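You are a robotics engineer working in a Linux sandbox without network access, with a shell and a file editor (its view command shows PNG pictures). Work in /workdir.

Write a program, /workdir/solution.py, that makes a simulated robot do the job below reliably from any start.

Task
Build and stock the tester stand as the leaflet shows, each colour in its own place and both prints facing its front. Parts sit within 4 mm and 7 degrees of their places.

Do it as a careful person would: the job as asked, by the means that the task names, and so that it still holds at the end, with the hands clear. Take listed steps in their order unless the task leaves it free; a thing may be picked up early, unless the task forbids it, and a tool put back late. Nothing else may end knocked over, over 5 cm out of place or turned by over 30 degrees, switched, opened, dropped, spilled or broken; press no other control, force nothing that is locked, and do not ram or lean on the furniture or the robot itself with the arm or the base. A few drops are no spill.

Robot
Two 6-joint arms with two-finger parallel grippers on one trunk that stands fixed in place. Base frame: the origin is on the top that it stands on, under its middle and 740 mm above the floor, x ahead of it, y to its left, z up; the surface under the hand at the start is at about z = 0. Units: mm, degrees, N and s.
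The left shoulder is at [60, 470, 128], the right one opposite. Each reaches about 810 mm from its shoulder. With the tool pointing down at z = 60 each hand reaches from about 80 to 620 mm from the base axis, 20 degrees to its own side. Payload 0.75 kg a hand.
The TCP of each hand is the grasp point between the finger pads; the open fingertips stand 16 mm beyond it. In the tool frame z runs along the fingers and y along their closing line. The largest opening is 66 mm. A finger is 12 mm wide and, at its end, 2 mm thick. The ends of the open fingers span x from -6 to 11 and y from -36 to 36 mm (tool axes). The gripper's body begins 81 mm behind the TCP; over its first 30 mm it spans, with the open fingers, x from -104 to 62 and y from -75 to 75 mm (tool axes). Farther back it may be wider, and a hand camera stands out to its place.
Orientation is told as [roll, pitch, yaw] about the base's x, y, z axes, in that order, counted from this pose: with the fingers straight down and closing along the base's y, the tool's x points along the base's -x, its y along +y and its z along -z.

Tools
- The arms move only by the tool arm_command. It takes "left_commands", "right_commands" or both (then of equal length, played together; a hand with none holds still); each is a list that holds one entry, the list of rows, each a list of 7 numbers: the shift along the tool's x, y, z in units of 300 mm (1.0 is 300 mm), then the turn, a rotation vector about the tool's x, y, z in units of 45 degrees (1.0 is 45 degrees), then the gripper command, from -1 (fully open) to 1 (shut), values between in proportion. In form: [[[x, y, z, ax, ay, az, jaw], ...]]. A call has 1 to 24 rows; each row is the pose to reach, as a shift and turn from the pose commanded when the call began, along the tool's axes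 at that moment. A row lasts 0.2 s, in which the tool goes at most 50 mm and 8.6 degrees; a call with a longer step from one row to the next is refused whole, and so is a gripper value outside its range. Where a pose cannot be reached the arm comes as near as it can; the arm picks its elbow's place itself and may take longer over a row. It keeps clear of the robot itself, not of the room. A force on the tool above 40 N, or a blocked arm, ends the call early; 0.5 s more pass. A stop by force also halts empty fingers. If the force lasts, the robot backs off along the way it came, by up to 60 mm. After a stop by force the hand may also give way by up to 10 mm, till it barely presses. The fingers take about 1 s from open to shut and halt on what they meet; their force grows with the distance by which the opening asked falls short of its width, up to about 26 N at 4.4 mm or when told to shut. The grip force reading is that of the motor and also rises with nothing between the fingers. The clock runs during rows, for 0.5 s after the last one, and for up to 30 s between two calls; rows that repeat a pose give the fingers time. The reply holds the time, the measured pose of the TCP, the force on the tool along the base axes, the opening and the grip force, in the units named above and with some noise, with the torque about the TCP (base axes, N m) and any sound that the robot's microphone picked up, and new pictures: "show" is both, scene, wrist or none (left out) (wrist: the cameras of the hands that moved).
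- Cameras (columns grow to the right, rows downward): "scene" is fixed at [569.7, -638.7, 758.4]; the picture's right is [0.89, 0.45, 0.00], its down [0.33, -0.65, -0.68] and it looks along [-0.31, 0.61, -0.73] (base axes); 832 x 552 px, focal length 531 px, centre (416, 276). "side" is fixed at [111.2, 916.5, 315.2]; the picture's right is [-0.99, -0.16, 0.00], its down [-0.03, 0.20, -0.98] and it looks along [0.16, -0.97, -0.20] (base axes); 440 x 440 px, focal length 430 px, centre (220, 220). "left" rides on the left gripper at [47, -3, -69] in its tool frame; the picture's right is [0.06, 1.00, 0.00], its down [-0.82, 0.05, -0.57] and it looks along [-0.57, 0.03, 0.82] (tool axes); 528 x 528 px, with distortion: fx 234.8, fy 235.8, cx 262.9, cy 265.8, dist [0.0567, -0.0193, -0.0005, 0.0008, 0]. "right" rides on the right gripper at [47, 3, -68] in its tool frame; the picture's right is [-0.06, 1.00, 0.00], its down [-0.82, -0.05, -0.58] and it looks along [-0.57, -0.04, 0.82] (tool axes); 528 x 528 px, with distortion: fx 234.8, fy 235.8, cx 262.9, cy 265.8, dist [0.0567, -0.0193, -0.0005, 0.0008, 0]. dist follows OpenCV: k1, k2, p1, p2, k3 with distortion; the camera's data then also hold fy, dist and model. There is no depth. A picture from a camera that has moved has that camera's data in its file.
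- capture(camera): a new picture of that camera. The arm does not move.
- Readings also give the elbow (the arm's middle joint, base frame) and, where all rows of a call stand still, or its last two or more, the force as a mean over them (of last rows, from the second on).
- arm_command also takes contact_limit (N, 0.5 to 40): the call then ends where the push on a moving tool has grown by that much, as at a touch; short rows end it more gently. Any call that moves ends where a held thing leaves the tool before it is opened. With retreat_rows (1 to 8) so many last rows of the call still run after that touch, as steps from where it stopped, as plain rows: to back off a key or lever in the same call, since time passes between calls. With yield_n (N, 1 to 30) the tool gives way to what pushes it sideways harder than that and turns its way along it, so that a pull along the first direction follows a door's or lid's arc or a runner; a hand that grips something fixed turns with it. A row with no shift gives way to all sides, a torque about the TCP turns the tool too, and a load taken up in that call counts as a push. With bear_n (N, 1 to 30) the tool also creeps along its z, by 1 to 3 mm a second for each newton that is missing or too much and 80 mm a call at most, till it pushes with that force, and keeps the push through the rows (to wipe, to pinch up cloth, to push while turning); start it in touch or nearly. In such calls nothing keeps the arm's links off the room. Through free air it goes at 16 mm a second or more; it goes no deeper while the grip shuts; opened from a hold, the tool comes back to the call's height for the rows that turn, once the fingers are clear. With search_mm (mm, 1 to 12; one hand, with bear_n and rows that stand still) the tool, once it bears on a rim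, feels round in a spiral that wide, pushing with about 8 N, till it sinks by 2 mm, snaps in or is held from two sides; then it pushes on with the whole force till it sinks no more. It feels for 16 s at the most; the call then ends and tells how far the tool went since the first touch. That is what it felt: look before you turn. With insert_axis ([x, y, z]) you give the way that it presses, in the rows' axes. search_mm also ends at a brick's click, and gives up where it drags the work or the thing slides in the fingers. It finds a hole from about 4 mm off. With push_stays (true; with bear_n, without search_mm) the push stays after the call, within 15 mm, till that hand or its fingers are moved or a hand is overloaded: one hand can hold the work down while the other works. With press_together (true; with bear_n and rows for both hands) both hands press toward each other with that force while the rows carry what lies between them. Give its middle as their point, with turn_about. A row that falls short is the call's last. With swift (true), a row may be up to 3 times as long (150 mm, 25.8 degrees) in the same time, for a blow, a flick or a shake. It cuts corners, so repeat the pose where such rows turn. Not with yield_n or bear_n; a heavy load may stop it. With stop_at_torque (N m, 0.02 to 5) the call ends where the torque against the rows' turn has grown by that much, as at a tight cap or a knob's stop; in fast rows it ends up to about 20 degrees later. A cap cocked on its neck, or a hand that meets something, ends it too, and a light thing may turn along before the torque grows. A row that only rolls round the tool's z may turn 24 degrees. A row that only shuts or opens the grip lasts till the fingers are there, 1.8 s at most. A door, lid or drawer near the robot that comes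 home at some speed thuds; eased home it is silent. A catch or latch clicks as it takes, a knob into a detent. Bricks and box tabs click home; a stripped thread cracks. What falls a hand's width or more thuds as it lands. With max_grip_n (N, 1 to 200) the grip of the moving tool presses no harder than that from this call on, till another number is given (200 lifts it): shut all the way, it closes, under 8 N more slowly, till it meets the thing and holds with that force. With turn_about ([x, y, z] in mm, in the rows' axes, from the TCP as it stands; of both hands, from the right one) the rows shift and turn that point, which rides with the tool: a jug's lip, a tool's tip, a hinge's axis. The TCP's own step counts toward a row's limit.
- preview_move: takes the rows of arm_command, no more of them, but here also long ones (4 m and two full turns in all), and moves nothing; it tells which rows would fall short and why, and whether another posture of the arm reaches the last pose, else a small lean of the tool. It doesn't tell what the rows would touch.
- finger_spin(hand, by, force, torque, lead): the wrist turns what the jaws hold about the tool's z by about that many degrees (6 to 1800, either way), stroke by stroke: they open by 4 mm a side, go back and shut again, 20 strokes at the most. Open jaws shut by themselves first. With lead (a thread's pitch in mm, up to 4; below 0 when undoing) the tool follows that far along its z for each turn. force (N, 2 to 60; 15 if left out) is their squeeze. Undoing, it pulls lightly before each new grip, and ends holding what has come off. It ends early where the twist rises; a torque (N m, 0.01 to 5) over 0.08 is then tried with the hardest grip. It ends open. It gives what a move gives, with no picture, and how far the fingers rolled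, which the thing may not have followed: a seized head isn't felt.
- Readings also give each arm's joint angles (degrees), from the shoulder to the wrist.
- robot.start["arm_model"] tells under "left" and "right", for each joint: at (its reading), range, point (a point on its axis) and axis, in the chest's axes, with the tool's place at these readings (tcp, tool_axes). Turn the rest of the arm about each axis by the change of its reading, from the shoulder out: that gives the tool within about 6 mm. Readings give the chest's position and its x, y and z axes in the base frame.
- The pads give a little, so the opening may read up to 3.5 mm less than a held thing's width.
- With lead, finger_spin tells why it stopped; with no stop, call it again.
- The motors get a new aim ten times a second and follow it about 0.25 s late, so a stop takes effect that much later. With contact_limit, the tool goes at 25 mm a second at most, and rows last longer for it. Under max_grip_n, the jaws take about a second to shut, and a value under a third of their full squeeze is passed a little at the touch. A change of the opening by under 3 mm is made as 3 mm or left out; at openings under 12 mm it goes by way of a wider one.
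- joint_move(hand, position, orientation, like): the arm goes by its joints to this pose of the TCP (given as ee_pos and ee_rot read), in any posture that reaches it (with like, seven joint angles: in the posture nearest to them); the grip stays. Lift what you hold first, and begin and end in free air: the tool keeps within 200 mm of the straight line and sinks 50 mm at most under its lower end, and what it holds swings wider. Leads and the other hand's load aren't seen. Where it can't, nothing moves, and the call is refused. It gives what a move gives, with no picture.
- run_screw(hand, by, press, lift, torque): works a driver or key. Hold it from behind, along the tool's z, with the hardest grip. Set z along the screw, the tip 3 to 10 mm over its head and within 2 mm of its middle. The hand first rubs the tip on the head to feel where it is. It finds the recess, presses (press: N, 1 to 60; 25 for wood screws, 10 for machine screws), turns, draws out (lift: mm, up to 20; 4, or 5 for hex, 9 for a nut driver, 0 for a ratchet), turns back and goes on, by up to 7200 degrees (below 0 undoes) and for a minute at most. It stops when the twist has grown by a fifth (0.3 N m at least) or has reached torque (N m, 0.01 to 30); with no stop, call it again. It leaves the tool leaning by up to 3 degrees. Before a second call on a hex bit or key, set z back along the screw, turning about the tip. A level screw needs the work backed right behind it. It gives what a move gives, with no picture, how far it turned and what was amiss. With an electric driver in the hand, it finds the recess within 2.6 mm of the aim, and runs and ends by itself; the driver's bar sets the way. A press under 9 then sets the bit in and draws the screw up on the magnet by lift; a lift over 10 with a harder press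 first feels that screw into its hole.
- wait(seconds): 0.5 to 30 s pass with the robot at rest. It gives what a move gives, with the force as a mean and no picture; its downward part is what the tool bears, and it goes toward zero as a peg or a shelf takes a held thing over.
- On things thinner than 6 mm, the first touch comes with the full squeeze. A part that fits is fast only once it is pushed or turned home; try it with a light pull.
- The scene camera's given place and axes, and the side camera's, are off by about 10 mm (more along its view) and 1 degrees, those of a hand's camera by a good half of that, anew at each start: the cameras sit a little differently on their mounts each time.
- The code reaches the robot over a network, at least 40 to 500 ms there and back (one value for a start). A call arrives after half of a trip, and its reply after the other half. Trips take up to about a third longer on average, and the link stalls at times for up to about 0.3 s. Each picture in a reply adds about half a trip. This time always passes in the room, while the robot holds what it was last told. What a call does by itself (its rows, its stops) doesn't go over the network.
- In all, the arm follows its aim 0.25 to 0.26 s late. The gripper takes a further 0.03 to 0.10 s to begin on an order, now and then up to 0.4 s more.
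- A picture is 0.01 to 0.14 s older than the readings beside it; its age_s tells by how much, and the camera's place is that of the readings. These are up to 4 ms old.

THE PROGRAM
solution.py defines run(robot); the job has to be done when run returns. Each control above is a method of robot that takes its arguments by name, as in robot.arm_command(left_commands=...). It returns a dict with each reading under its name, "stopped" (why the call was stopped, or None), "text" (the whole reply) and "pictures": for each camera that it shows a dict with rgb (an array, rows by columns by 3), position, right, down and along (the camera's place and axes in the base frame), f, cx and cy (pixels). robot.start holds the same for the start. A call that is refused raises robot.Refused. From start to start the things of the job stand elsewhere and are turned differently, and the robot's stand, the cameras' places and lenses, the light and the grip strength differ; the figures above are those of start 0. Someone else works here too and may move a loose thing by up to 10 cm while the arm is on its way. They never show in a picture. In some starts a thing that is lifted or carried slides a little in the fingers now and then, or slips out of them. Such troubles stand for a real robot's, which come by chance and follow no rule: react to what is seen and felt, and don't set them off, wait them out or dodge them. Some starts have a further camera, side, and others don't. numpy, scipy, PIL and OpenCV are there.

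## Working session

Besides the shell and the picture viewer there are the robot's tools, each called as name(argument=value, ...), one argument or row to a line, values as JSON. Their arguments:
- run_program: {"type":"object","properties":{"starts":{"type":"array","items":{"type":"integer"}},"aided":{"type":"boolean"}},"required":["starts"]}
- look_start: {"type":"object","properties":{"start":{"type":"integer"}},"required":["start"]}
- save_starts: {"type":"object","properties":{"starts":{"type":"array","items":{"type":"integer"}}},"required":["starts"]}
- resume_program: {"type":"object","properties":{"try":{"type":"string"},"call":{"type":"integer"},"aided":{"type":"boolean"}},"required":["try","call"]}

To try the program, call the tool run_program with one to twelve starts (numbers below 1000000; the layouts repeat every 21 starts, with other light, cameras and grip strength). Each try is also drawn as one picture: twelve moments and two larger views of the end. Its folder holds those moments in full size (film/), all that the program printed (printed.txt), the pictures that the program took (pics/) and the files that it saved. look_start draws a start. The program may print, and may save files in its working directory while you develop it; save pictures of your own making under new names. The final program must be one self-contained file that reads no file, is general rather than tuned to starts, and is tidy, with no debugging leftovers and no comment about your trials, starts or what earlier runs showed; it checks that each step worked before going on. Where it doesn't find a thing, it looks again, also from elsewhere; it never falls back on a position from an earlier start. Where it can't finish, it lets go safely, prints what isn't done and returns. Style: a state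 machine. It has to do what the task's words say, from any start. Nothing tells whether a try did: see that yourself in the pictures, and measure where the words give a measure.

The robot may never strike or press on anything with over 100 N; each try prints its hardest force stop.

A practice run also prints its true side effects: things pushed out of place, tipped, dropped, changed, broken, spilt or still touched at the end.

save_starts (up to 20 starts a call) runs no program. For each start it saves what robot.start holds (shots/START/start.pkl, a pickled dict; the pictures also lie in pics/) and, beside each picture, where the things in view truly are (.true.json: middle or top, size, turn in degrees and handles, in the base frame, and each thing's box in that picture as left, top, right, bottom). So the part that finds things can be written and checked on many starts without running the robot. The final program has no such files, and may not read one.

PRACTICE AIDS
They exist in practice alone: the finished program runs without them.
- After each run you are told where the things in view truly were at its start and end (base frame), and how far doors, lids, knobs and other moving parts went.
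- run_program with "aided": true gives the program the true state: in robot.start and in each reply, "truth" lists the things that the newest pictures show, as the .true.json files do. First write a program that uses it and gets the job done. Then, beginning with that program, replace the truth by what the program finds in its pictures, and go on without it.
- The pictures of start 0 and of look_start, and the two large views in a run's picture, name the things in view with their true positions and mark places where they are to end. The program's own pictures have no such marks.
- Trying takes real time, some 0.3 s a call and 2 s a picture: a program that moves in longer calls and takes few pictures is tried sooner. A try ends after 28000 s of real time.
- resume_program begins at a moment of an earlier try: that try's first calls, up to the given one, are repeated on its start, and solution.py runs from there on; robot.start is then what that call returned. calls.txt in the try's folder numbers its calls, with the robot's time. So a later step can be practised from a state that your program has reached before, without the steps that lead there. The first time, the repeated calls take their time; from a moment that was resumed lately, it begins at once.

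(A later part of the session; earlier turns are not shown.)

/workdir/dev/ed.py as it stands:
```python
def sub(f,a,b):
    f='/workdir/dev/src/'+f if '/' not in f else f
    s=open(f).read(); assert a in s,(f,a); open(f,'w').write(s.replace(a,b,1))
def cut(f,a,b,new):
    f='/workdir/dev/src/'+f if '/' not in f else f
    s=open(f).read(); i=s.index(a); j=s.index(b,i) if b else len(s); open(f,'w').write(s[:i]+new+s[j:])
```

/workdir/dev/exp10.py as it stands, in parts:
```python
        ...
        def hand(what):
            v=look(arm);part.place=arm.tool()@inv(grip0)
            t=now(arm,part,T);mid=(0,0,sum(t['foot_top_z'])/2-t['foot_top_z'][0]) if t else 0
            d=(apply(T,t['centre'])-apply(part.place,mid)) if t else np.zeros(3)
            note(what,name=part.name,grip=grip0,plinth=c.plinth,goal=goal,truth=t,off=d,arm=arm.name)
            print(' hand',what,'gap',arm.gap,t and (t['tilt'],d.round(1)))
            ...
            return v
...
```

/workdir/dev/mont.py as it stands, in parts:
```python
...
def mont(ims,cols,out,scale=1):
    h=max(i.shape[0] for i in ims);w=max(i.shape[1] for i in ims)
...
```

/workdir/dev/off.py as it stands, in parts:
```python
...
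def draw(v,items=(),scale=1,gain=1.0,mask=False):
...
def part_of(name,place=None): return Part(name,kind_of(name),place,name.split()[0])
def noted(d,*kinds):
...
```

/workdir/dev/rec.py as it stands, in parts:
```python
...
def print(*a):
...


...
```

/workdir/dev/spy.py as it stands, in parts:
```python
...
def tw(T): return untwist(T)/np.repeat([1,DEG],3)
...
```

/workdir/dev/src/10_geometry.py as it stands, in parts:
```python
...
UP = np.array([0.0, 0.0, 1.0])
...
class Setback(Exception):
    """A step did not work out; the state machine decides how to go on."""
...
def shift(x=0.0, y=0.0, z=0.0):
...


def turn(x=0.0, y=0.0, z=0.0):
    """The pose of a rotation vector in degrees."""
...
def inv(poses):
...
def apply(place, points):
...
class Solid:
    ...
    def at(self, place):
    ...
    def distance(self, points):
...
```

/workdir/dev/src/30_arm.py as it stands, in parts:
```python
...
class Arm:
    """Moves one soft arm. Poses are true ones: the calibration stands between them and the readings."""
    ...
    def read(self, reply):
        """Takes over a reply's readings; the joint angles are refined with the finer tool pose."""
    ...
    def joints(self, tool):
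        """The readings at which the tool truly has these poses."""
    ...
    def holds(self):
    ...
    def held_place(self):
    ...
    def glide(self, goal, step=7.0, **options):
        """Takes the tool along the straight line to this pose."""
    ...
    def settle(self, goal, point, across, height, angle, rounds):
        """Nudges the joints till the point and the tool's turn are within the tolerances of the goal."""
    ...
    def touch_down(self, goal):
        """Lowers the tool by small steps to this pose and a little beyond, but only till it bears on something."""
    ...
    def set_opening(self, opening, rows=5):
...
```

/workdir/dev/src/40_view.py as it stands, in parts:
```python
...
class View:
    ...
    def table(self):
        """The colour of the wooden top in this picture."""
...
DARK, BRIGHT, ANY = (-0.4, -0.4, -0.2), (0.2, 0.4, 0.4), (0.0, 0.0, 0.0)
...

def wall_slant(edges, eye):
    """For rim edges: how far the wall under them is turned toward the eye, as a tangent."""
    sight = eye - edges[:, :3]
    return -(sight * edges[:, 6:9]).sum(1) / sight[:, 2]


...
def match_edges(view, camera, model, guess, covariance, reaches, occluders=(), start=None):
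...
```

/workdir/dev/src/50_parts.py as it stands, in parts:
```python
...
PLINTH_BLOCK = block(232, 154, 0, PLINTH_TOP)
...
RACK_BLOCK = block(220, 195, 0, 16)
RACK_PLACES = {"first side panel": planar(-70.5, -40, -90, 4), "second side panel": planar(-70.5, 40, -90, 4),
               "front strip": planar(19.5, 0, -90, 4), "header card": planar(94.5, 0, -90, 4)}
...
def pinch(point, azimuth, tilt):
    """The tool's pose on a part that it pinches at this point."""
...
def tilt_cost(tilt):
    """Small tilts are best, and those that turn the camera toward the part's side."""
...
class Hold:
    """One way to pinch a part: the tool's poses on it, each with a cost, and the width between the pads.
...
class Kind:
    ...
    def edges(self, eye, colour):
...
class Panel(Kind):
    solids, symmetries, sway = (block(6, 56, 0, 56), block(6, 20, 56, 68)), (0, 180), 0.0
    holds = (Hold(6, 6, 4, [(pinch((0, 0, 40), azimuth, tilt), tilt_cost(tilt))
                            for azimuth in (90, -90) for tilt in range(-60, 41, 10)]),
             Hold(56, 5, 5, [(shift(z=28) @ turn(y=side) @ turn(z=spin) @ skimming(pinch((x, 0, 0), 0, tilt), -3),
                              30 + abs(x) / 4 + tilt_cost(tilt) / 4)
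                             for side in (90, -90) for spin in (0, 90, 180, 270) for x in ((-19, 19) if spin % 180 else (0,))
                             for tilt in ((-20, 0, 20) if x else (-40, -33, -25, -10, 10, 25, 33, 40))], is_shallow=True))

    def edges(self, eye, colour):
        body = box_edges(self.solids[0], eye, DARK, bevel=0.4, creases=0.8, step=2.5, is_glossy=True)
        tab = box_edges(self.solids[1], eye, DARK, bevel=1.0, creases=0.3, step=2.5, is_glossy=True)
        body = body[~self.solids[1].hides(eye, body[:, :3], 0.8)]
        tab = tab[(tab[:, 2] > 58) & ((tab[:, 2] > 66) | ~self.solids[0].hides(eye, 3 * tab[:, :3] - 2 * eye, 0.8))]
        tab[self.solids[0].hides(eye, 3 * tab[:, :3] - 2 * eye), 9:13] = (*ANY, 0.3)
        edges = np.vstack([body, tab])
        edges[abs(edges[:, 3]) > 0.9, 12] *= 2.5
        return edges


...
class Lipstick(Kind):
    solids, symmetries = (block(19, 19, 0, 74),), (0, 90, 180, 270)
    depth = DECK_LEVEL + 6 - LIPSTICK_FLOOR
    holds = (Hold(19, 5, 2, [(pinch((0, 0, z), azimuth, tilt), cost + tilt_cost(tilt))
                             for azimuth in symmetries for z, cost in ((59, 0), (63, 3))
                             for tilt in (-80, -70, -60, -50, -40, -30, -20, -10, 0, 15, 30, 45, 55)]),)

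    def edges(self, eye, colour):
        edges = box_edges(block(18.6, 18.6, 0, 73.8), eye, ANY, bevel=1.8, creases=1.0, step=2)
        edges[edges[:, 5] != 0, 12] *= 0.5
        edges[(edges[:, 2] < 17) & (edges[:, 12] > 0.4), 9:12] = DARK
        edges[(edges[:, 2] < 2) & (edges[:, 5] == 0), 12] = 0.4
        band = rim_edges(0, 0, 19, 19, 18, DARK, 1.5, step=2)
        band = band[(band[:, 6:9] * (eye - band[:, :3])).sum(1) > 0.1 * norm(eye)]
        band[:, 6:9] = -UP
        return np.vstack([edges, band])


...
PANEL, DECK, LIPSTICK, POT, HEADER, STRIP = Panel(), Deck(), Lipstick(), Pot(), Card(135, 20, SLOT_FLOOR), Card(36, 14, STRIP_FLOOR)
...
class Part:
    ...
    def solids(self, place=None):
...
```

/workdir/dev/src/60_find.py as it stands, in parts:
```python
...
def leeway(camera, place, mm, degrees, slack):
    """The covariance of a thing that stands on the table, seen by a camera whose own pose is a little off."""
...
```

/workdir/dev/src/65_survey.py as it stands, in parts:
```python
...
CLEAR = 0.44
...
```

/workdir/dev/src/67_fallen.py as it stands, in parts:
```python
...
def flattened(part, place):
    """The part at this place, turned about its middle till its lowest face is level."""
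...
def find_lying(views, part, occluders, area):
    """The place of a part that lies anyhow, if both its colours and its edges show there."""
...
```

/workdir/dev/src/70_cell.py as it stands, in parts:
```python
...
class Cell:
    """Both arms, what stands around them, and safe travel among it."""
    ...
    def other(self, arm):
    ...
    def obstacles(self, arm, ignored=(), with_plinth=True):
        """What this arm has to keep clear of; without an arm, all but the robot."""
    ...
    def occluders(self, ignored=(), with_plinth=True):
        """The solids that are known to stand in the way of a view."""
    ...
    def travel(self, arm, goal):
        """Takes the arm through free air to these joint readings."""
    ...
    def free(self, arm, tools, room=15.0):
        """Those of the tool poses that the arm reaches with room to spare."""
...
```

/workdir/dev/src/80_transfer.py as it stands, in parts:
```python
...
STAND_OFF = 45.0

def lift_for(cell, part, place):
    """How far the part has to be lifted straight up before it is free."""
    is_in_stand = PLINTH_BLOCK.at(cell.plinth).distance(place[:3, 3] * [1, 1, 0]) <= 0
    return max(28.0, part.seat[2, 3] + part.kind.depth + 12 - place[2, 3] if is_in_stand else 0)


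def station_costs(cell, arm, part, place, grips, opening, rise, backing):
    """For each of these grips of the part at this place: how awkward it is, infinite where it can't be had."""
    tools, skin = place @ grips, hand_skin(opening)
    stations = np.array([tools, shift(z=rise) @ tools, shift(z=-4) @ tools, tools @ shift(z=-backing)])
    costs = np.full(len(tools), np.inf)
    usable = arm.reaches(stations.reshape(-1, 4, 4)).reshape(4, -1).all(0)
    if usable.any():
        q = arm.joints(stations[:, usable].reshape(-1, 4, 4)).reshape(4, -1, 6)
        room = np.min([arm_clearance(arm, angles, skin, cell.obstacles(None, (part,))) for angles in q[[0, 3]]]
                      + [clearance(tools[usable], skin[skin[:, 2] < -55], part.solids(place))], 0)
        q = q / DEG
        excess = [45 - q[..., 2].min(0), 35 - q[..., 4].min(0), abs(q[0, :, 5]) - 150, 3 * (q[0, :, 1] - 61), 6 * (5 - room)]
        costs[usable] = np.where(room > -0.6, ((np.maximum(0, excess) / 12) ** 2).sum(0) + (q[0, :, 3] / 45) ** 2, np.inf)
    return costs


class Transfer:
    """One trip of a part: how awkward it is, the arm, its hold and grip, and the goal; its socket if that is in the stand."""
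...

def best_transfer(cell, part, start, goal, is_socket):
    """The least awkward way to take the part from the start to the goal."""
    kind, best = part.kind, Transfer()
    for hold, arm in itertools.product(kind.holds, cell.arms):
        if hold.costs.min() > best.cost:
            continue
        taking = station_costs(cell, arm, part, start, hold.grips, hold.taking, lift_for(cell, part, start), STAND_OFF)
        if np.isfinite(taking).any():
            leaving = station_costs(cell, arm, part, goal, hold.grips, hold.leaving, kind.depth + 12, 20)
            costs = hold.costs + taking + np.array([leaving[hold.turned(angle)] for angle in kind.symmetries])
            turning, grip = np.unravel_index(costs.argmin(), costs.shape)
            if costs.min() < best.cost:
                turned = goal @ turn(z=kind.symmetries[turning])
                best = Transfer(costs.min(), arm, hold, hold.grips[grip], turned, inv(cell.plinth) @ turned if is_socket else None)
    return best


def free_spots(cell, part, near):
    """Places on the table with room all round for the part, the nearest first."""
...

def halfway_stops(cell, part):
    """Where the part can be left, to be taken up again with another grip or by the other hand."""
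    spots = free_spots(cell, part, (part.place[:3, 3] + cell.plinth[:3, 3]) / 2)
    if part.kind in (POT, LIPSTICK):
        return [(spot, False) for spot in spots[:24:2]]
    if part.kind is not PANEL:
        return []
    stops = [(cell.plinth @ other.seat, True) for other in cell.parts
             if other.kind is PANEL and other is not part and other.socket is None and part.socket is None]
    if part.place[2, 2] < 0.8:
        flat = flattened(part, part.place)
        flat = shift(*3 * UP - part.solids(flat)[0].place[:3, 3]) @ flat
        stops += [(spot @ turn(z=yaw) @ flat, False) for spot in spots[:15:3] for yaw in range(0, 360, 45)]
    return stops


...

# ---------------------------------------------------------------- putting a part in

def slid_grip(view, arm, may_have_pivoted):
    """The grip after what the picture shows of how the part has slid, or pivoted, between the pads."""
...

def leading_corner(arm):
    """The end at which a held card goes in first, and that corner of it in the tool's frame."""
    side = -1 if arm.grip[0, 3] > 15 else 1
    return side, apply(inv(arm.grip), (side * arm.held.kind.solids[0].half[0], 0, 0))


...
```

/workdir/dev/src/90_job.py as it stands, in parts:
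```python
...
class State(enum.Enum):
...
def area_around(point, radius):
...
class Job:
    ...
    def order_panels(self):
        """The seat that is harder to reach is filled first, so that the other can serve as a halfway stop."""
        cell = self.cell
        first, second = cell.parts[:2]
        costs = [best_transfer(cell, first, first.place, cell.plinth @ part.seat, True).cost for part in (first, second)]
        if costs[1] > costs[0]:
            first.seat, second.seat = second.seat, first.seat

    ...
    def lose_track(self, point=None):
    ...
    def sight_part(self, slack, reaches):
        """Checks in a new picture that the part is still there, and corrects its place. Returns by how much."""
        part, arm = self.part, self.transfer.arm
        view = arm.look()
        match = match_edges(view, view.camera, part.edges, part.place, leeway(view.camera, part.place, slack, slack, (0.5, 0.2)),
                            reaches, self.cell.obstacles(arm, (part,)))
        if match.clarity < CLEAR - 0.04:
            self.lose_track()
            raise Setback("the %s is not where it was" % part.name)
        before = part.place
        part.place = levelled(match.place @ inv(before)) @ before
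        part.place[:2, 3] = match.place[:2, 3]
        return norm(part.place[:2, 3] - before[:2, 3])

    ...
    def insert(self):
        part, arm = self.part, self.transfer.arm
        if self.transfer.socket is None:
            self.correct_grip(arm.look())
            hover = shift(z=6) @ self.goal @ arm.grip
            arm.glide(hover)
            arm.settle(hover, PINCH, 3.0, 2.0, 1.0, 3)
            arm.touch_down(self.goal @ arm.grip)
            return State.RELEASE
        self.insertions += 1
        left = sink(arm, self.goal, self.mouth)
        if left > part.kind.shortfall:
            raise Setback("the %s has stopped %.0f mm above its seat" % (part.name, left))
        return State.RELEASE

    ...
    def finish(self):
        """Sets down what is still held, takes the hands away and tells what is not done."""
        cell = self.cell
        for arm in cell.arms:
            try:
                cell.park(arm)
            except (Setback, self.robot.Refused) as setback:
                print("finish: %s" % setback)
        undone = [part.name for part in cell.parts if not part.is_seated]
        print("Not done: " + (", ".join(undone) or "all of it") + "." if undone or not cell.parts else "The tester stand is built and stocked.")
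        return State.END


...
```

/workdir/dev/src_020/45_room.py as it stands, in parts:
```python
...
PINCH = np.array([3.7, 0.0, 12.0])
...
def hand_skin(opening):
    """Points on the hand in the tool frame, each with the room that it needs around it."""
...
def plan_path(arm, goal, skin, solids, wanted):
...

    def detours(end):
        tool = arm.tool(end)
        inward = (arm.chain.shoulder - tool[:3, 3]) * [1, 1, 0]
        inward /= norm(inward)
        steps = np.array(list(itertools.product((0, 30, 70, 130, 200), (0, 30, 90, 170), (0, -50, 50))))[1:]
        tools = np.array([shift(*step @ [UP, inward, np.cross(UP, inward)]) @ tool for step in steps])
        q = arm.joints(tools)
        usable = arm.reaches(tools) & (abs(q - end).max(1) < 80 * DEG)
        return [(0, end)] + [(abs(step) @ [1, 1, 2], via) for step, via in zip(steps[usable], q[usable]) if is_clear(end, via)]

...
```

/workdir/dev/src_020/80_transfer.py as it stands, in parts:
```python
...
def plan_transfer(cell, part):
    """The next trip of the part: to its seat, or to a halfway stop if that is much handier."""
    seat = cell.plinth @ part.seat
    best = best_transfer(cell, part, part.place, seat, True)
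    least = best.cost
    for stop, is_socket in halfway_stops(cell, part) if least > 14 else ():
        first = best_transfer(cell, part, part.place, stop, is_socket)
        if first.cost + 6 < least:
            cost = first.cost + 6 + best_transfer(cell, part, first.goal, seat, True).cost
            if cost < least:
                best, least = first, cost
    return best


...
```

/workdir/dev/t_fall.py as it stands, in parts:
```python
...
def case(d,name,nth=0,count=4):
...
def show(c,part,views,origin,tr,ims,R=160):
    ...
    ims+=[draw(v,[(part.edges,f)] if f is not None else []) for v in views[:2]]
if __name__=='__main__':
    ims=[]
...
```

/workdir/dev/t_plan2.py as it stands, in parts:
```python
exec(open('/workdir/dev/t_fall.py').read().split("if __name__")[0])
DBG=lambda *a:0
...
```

View /workdir/v/b.png

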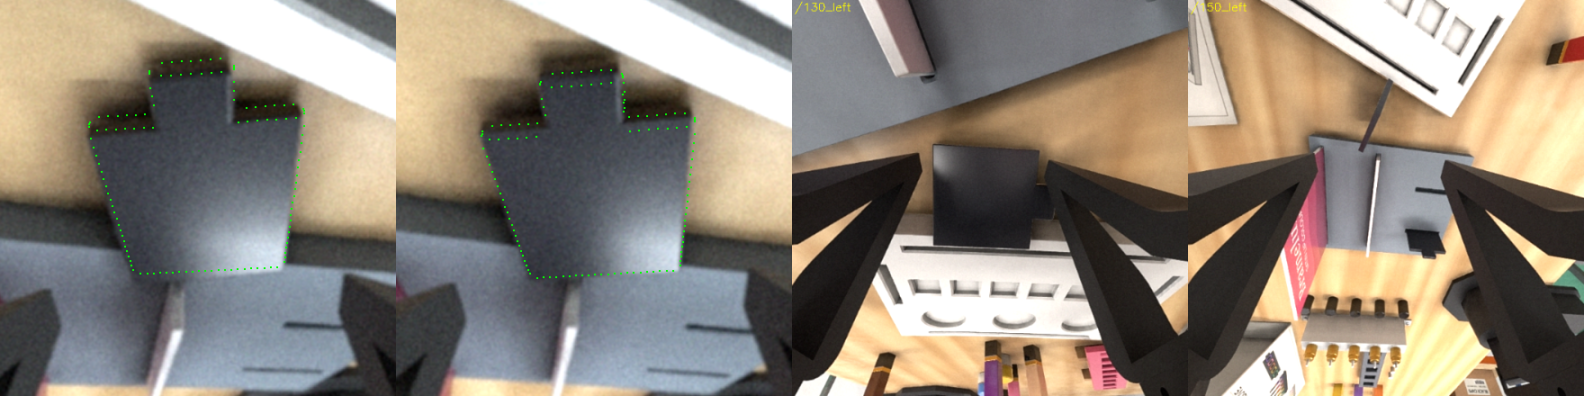

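```bash
cd /workdir && python3 - <<'E'
exec(open('/workdir/dev/ed.py').read())
f='50_parts.py'
sub(f,'30 + abs(x) / 4 + tilt_cost(tilt) / 4','30 + abs(x) + tilt_cost(tilt) / 4')
sub(f,'''                             for tilt in (-80, -70, -60, -50, -40, -30, -20, -10, 0, 15, 30, 45, 55)]),)''','''                             for tilt in (-80, -70, -60, -50, -40, -30, -20, -10, 0, 15, 30, 45, 55)]),
             Hold(19, 5, 4, [(shift(z=z) @ turn(z=side) @ turn(y=90) @ pinch((0, 0, -1), azimuth, tilt), 20 + abs(z - 37) / 5 + tilt_cost(tilt))
                             for side in symmetries for azimuth in (0, 180) for z in (37, 15, 59) for tilt in (-25, 0, 20)]))''')
f='80_transfer.py'
cut(f,'def lift_for','def station_costs','''def is_in_stand(cell, place):
    return PLINTH_BLOCK.at(cell.plinth).distance(place[:3, 3] * [1, 1, 0]) <= 0


def lift_for(cell, part, place):
    """How far the part has to be lifted straight up before it is free."""
    return max(28.0, part.seat[2, 3] + part.kind.depth + 12 - place[2, 3] if is_in_stand(cell, place) else 0)


''')
sub(f,'def best_transfer(cell, part, start, goal, is_socket):','def best_transfer(cell, part, start, goal):')
sub(f,'''                best = Transfer(costs.min(), arm, hold, hold.grips[grip], turned, inv(cell.plinth) @ turned if is_socket else None)
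''','''                socket = inv(cell.plinth) @ turned if is_in_stand(cell, goal) else None
                best = Transfer(costs.min(), arm, hold, hold.grips[grip], turned, socket)
''')
cut(f,'def halfway_stops','''

# ---------------------------------------------------------------- putting''','''def detours(cell, part):
    """Halfway stops where the part can be left, to be taken up again with another grip or by the other hand.

    Each comes with the goal that follows it and with what the detour costs.
    """
    seat, spots = cell.plinth @ part.seat, free_spots(cell, part, (part.place[:3, 3] + cell.plinth[:3, 3]) / 2)
    slots = [cell.plinth @ other.seat for other in cell.parts
             if other.kind is part.kind is PANEL and other is not part and other.socket is None and part.socket is None]
    for stop in spots[:24:2] if part.kind in (POT, LIPSTICK) else slots:
        yield stop, seat, 6
    if part.place[2, 2] < 0.8 and part.kind in (PANEL, LIPSTICK):
        body = part.kind.solids[0]
        flat = flattened(part, part.place)
        flat = shift(*body.half[0] * UP - (flat @ body.place)[:3, 3]) @ flat
        for spot, yaw in itertools.product(spots[:15:3], range(0, 360, 45)):
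            for goal in [seat] + slots if part.kind is PANEL else [spot]:
                yield spot @ turn(z=yaw) @ flat, goal, 6 if goal is seat else 20


def plan_transfer(cell, part):
    """The next trip of the part: to its seat, or to a halfway stop if that is much handier."""
    best = best_transfer(cell, part, part.place, cell.plinth @ part.seat)
    # A lipstick that lies is better stood up first, since the hand that has picked it up sees little of the deck.
    least = best.cost + 30 * (part.kind is LIPSTICK and part.place[2, 2] < 0.5)
    for stop, goal, penalty in detours(cell, part) if least > 14 else ():
        first = best_transfer(cell, part, part.place, stop) if penalty + 12 < least else best
        if first is not best and first.cost + penalty < least:
            cost = first.cost + penalty + best_transfer(cell, part, first.goal, goal).cost
            if cost < least:
                best, least = first, cost
    return best
''')
sub(f,'''        first = best_transfer(cell, part, part.place, stop) if penalty + 12 < least else best
        if first is not best and first.cost + penalty < least:
''','''        first = best_transfer(cell, part, part.place, stop) if penalty < least else Transfer()
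        if first.cost + penalty < least:
''')
f='90_job.py'
sub(f,'cell.plinth @ part.seat, True).cost','cell.plinth @ part.seat).cost')
cut(f,'''            hover = shift(z=6)''','''            return State.RELEASE''','''            set_down(arm, self.goal @ arm.grip)
''')
sub('80_transfer.py','def leading_corner','''def set_down(arm, goal):
    """Lowers the hand from above this pose till the held part, or a fingertip beside it, bears on the table."""
    goal = shift(z=max(0, 1 - apply(goal, hand_skin(arm.width)[:, :3])[:, 2].min())) @ goal
    arm.glide(shift(z=8) @ goal)
    arm.settle(shift(z=8) @ goal, PINCH, 3.0, 2.0, 1.0, 3)
    arm.touch_down(goal)


def leading_corner''')
cut(f,'''        match = match_edges(view, view.camera, part.edges, part.place, leeway''','''        before = part.place''','''        covariance = leeway(view.camera, part.place, slack, slack, (0.5, 0.2))
        # A part that lies may mirror the lamps, and then shows other contrasts than it does upright.
        models = [part.edges] + [lambda eye: without_contrast(part.edges(eye))] * (part.place[2, 2] < 0.8)
        for model in models:
            match = match_edges(view, view.camera, model, part.place, covariance, reaches, self.cell.obstacles(arm, (part,)))
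            if match.clarity > CLEAR - 0.04:
                break
        else:
            self.lose_track()
            raise Setback("the %s is not where it was" % part.name)
''')
sub(f,'''* (part.place[2, 2] < 0.8)''','''* bool(part.place[2, 2] < 0.8)''')
sub('40_view.py','def wall_slant','''def without_contrast(edges):
    return edges * np.r_[np.ones(9), ANY, 1]


def wall_slant''')
cut(f,'''        for arm in cell.arms:
            try:''','''        return State.END''','''        for arm in cell.arms:
            for step in (put_aside, Cell.park):
                try:
                    step(cell, arm)
                except (Setback, self.robot.Refused) as setback:
                    print("finish: %s" % setback)
        undone = [part.name for part in cell.parts if not part.is_seated] if cell.parts else ["the whole stand"]
        print("Not done: %s." % ", ".join(undone) if undone else "The tester stand is built and stocked.")
''')
sub('80_transfer.py','def leading_corner','''def put_aside(cell, arm):
    """Leaves a part that the hand still holds on a free spot of the table."""
    if not arm.holds():
        arm.held = None
        return
    part, tool = arm.held, arm.tool()
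    points = apply(arm.held_place(), part.kind.skin)
    foot = np.r_[points[:, :2].mean(0), points[:, 2].min()]
    hovers = cell.free(arm, np.array([shift(*spot[:3, 3] - foot + 25 * UP) @ tool for spot in free_spots(cell, part, foot)]), 5)
    if len(hovers):
        cell.travel(arm, arm.joints(hovers[0]))
        set_down(arm, shift(z=-25) @ hovers[0])
    part.place, arm.held = arm.held_place(), None
    arm.set_opening(min(arm.width + 10, Arm.OPEN))
    arm.glide(arm.tool() @ shift(z=-STAND_OFF), is_free=False)


def leading_corner''')
sub('80_transfer.py','def detours','def halfway_stops');sub('80_transfer.py','in detours(cell','in halfway_stops(cell')
E
cat > /tmp/a.py <<'E'
exec(open('/workdir/dev/t_fall.py').read().split("if __name__")[0])
D=DBG;DBG=lambda *a:0
c,part,views,origin,tr=case('023_start44','purple lipstick')
part.place=find_lying(views,part,c.occluders((part,)),area_around((255,-105,0),160))
t0=time.time();t=plan_transfer(c,part);print(time.time()-t0,t.cost,t.arm.name,t.goal[:3,3],t.goal[2,:3],apply(t.grip,PINCH))
part.place=t.goal;t0=time.time();t=plan_transfer(c,part);print(time.time()-t0,t.cost,t.arm.name,t.goal[:3,3],t.goal[2,:3],apply(t.grip,PINCH))
for n,v,a in list(noted('runs/023_start43','pre'))[6:9]:
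    v=v();p=part_of(n['name']);m=match_edges(v,v.camera,lambda e:without_contrast(p.edges(e)),n['guess'],leeway(v.camera,n['guess'],3,3,(.5,.2)),(10,7,5,3,2,2));print(tw(inv(n['guess'])@m.place),m.clarity)
DBG=D
c,part,views,origin,tr=case('023_start45','first side panel',4);ims=[]
show(c,part,views,np.array((360,110,0)),tr,ims);mont([draw(v) for v in views],4,'/workdir/v/b.png',0.7)
E
python3 /tmp/a.py
```

```text
14.266322374343872 20.10884176959119 right [ 151.46 -176.      9.5 ] [-1.  0. -0.] [ 1. -0. 37.]
4.358486652374268 6.7665996801305885 right [160. -60.   0.] [0. 0. 1.] [ 0.  0. 59.]
[ 1.71 -0.72 -0.76 -0.22 -0.43  0.12] 0.4835174833826577
[ 0.17  0.38 -1.69 -0.19  0.02  0.07] 0.5259875085101912
[ 0.03  0.33 -0.91  0.13  0.09  0.04] 0.5828841245071821
first side panel [([266.0, 290.0, 38.0], -90.0, 0), ([364.0, 116.0, 33.0], 160.0, 149)]
     [270.  196.7  44. ] [-0.43 -0.41 -0.81] cl 0.00 col 0.00 merit 0.00 ov 1.00
     [277.6 192.1  53.1] [ 0.42  0.52 -0.75] cl 0.00 col 0.00 merit 0.00 ov 1.00
     [272.6 193.2  51.3] [-0.43 -0.81  0.41] cl 0.00 col 0.00 merit 0.00 ov 1.00
     [264.6 192.1  53.7] [-0.43  0.41  0.81] cl 0.00 col 0.00 merit 0.00 ov 1.00
     [261.9 195.6  46.4] [-0.43  0.81 -0.41] cl 0.00 col 0.00 merit 0.00 ov 1.00
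  time 3.2
```

View /workdir/v/b.png

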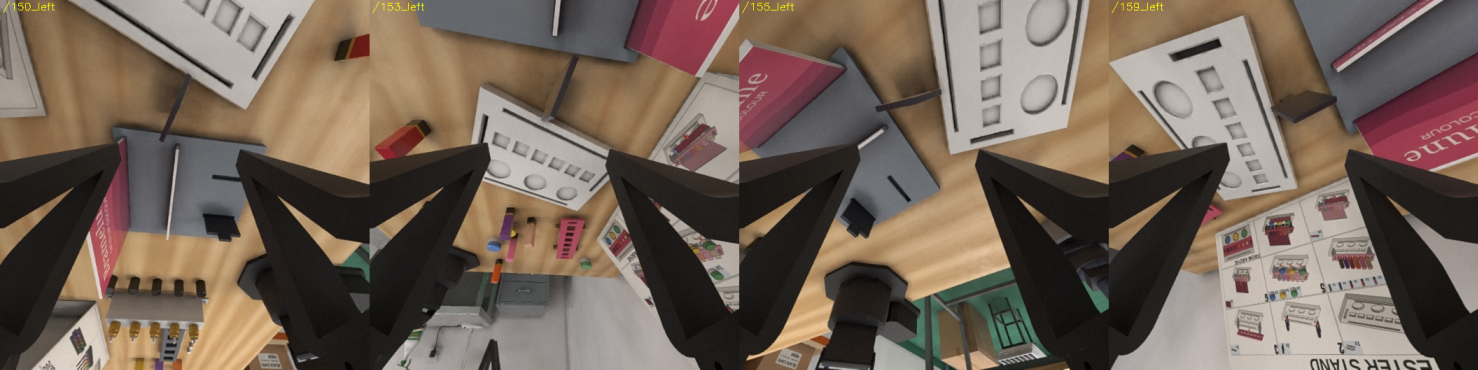

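```bash
cd /workdir && ls && wc -l dev/src/* && cat dev/build.sh && cat dev/drop.py && cat dev/spy.py
```

```text
__pycache__
dev
pics
runs
shots
solution.py
start0
v
   164 dev/src/10_geometry.py
    78 dev/src/20_chain.py
   204 dev/src/30_arm.py
   269 dev/src/40_view.py
   122 dev/src/45_room.py
   258 dev/src/50_parts.py
   102 dev/src/60_find.py
   193 dev/src/65_survey.py
   167 dev/src/67_fallen.py
   182 dev/src/70_cell.py
   227 dev/src/80_transfer.py
   405 dev/src/90_job.py
  2371 total
#!/bin/bash
# build.sh [extra files]: dev build with recorder;  build.sh final: the real thing
cd /workdir
if [ "$1" = final ]; then cat dev/src/*.py > solution.py; else cat dev/src/*.py "$@" dev/rec.py > solution.py; fi
python3 -m py_compile solution.py && wc -l solution.py


# ---- dev only: staged drops, to exercise the recovery
DROP={}
_carry=Job.carry
def carry(self):
    arm,part=self.transfer.arm,self.part
    if not DROP:
        seed=int(abs(self.robot.start['left_ee_pos'][0]*10+self.robot.start['right_ee_pos'][2]*1000));r=np.random.default_rng(seed)
        names=[p.name for p in self.cell.parts];DROP['r']=r
        DROP['names']=set(WHICH(names,r))
    if part.name in DROP['names']:
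        DROP['names'].remove(part.name);pl=arm.play;n=int(DROP['r'].integers(2,6))
        def play(aims,**k):
            del arm.play
            jaw=float(np.clip(1-2*(arm.width+8)/66,-1,1))
            a=np.array(aims[:n+3]);steps=untwist(inv(arm.chain.forward(arm.aim))@arm.chain.forward(a))
            rows=[(s/np.repeat([300,45*DEG],3)).tolist()+[1.0 if i<n else jaw] for i,s in enumerate(steps)]
            arm.read(arm.robot.arm_command(**{arm.name+'_commands':[rows]}));arm.aim=arm.q.copy() if arm.reply['stopped'] else a[-1]
            arm.set_opening(arm.width+8,3) if not arm.holds() else None
            h=arm.held;arm.held=None;arm.set_opening(arm.width+8,3);arm.held=h;arm.gap=0
            raise Setback('staged drop of the '+part.name)
        arm.play=play
    return _carry(self)
Job.carry=carry
def WHICH(n,r): return [n[r.integers(2)],n[2],*r.choice(n[3:9],2,replace=False),n[9+r.integers(3)]]


# ---- dev only: logging by wrapping
def tw(T): return untwist(T)/np.repeat([1,DEG],3)
def _wrap_state(name):
    f=getattr(Job,name)
    def g(self):
        TAG['tag']=name+(' '+self.part.name if self.part else '');TAG['job']=self;n=len(LOG);t0=time.process_time()
        try: r=f(self)
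        finally:
            if time.process_time()-t0>8: print('  cpu',name,round(time.process_time()-t0))
        c=self.cell
        if name=='calibrate': note('cal',cals=[a.calibration for a in c.arms],mounts=[a.rough_mount for a in c.arms],plinth=c.plinth)
        if name in('survey','search'): note('map',places={p.name:p.place for p in c.parts},plinth=c.plinth);print(name,'call',len(LOG),[(p.name[:3],*p.place[:2,3].round().astype(int).tolist()) for p in (c.parts if name=='survey' else []) if p.place is not None])
        if name=='choose' and self.transfer:
            t=self.transfer;print('==',self.part.name,t.arm.name,'cost',round(t.cost,1),'tilt',round(np.arctan2(-t.grip[2,0],-t.grip[2,2])/DEG),apply(t.grip,PINCH).round(),'seat' if t.socket is not None and norm(t.socket[:3,3]-self.part.seat[:3,3])<5 else 'RELAY','call',len(LOG))
        if name=='grasp': print(' grasp gap',self.transfer.arm.gap,tw(inv(self.transfer.grip@shift(*PINCH))@self.transfer.arm.grip@shift(*PINCH))[[0,2,4]])
        if name=='align' and r is State.INSERT:
            a=self.transfer.arm;print(' hover',len(LOG)-n,'calls',tw(inv(self.mouth)@a.held_place()),'mouth',tw(inv(self.goal)@self.mouth)[:2])
        return r
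    setattr(Job,name,g)
for _s in State:
    if _s is not State.END: _wrap_state(_s.name.lower())
_sp=Job.sight_part
def sp(self,*a):
    b=self.part.place;TAG['m']=None
    try: return _sp(self,*a)
    finally:
        m=TAG['m']
        if m is not None:
            note('pre',name=self.part.name,guess=b,fit=m.place,grip=self.transfer.grip,arm=self.transfer.arm.name,clarity=m.clarity)
            print(' pre',tw(inv(b)@m.place)[[0,1,2,5]],'%.2f'%m.clarity,m.count)
Job.sight_part=sp
_me=match_edges
def match_edges(*a,**k):
    m=_me(*a,**k);TAG['m']=m;return m
_fh=find_in_hand
def find_in_hand(view,arm,slides,pivots=(0,)):
    m=_fh(view,arm,slides,pivots);print(' hand',tw(arm.grip@m.place),'%.2f'%m.clarity,m.count,'gap',arm.gap)
    note('over',name=arm.held.name,grip=arm.grip,fit=m.place,arm=arm.name,clarity=m.clarity);return m
_tp=Cell.track_plinth
def tp(self,view):
    b=self.plinth;r=_tp(self,view);m=TAG['m'];print(' plinth',tw(inv(b)@m.place),'%.2f'%m.clarity,m.count)
    note('plinth',guess=b,fit=m.place,arm=view.arm.name,clarity=m.clarity,count=m.count);return r
Cell.track_plinth=tp
_fs=find_seated
def find_seated(view,part,place,occ):
    m=_fs(view,part,place,occ);print(' seated',tw(inv(place)@m.place),'%.2f'%m.clarity,m.count)
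    note('seated',name=part.name,guess=place,fit=m.place,arm=view.arm.name,clarity=m.clarity,count=m.count);return m
_sink=sink
def sink(arm,goal,mouth):
    out=[];pl=arm.play
    def play(*a,**k):
        try: pl(*a,**k)
        finally: e=tw(inv(goal)@arm.held_place());out.append('%.1f(%.1f,%.1f)'%(e[2],e[0],e[1]))
    arm.play=play
    try: return _sink(arm,goal,mouth)
    finally: del arm.play;print(' sink',*out);note('sink',name=arm.held.name,arm=arm.name,goal=goal,mouth=mouth,grip=arm.grip,n=len(out))
_mg=measured_grip
def measured_grip(view,arm):
    g=_mg(view,arm);print(' measured',tw(arm.grip@inv(g)),'gap',arm.gap)
    note('measured',name=arm.held.name,grip=arm.grip,fit=inv(g),arm=arm.name);return g
_fl=find_lost
def find_lost(views,part,*a):
    p=_fl(views,part,*a)
    print(' lost',len(views),None if p is None else (part.solids(p)[0].place[:3,3].round(1),p[2,:3]),[(t['centre'],t['tilt']) for o in LOG[-1:] for t in o.get('truth',[]) if t['name'] in part.name])
    return p
def DBG(part,f,cl,m,ov): print('    ?',part.solids(f)[0].place[:3,3].round(),f[2,:3],'cl %.2f merit %.2f'%(cl,m),ov)
```

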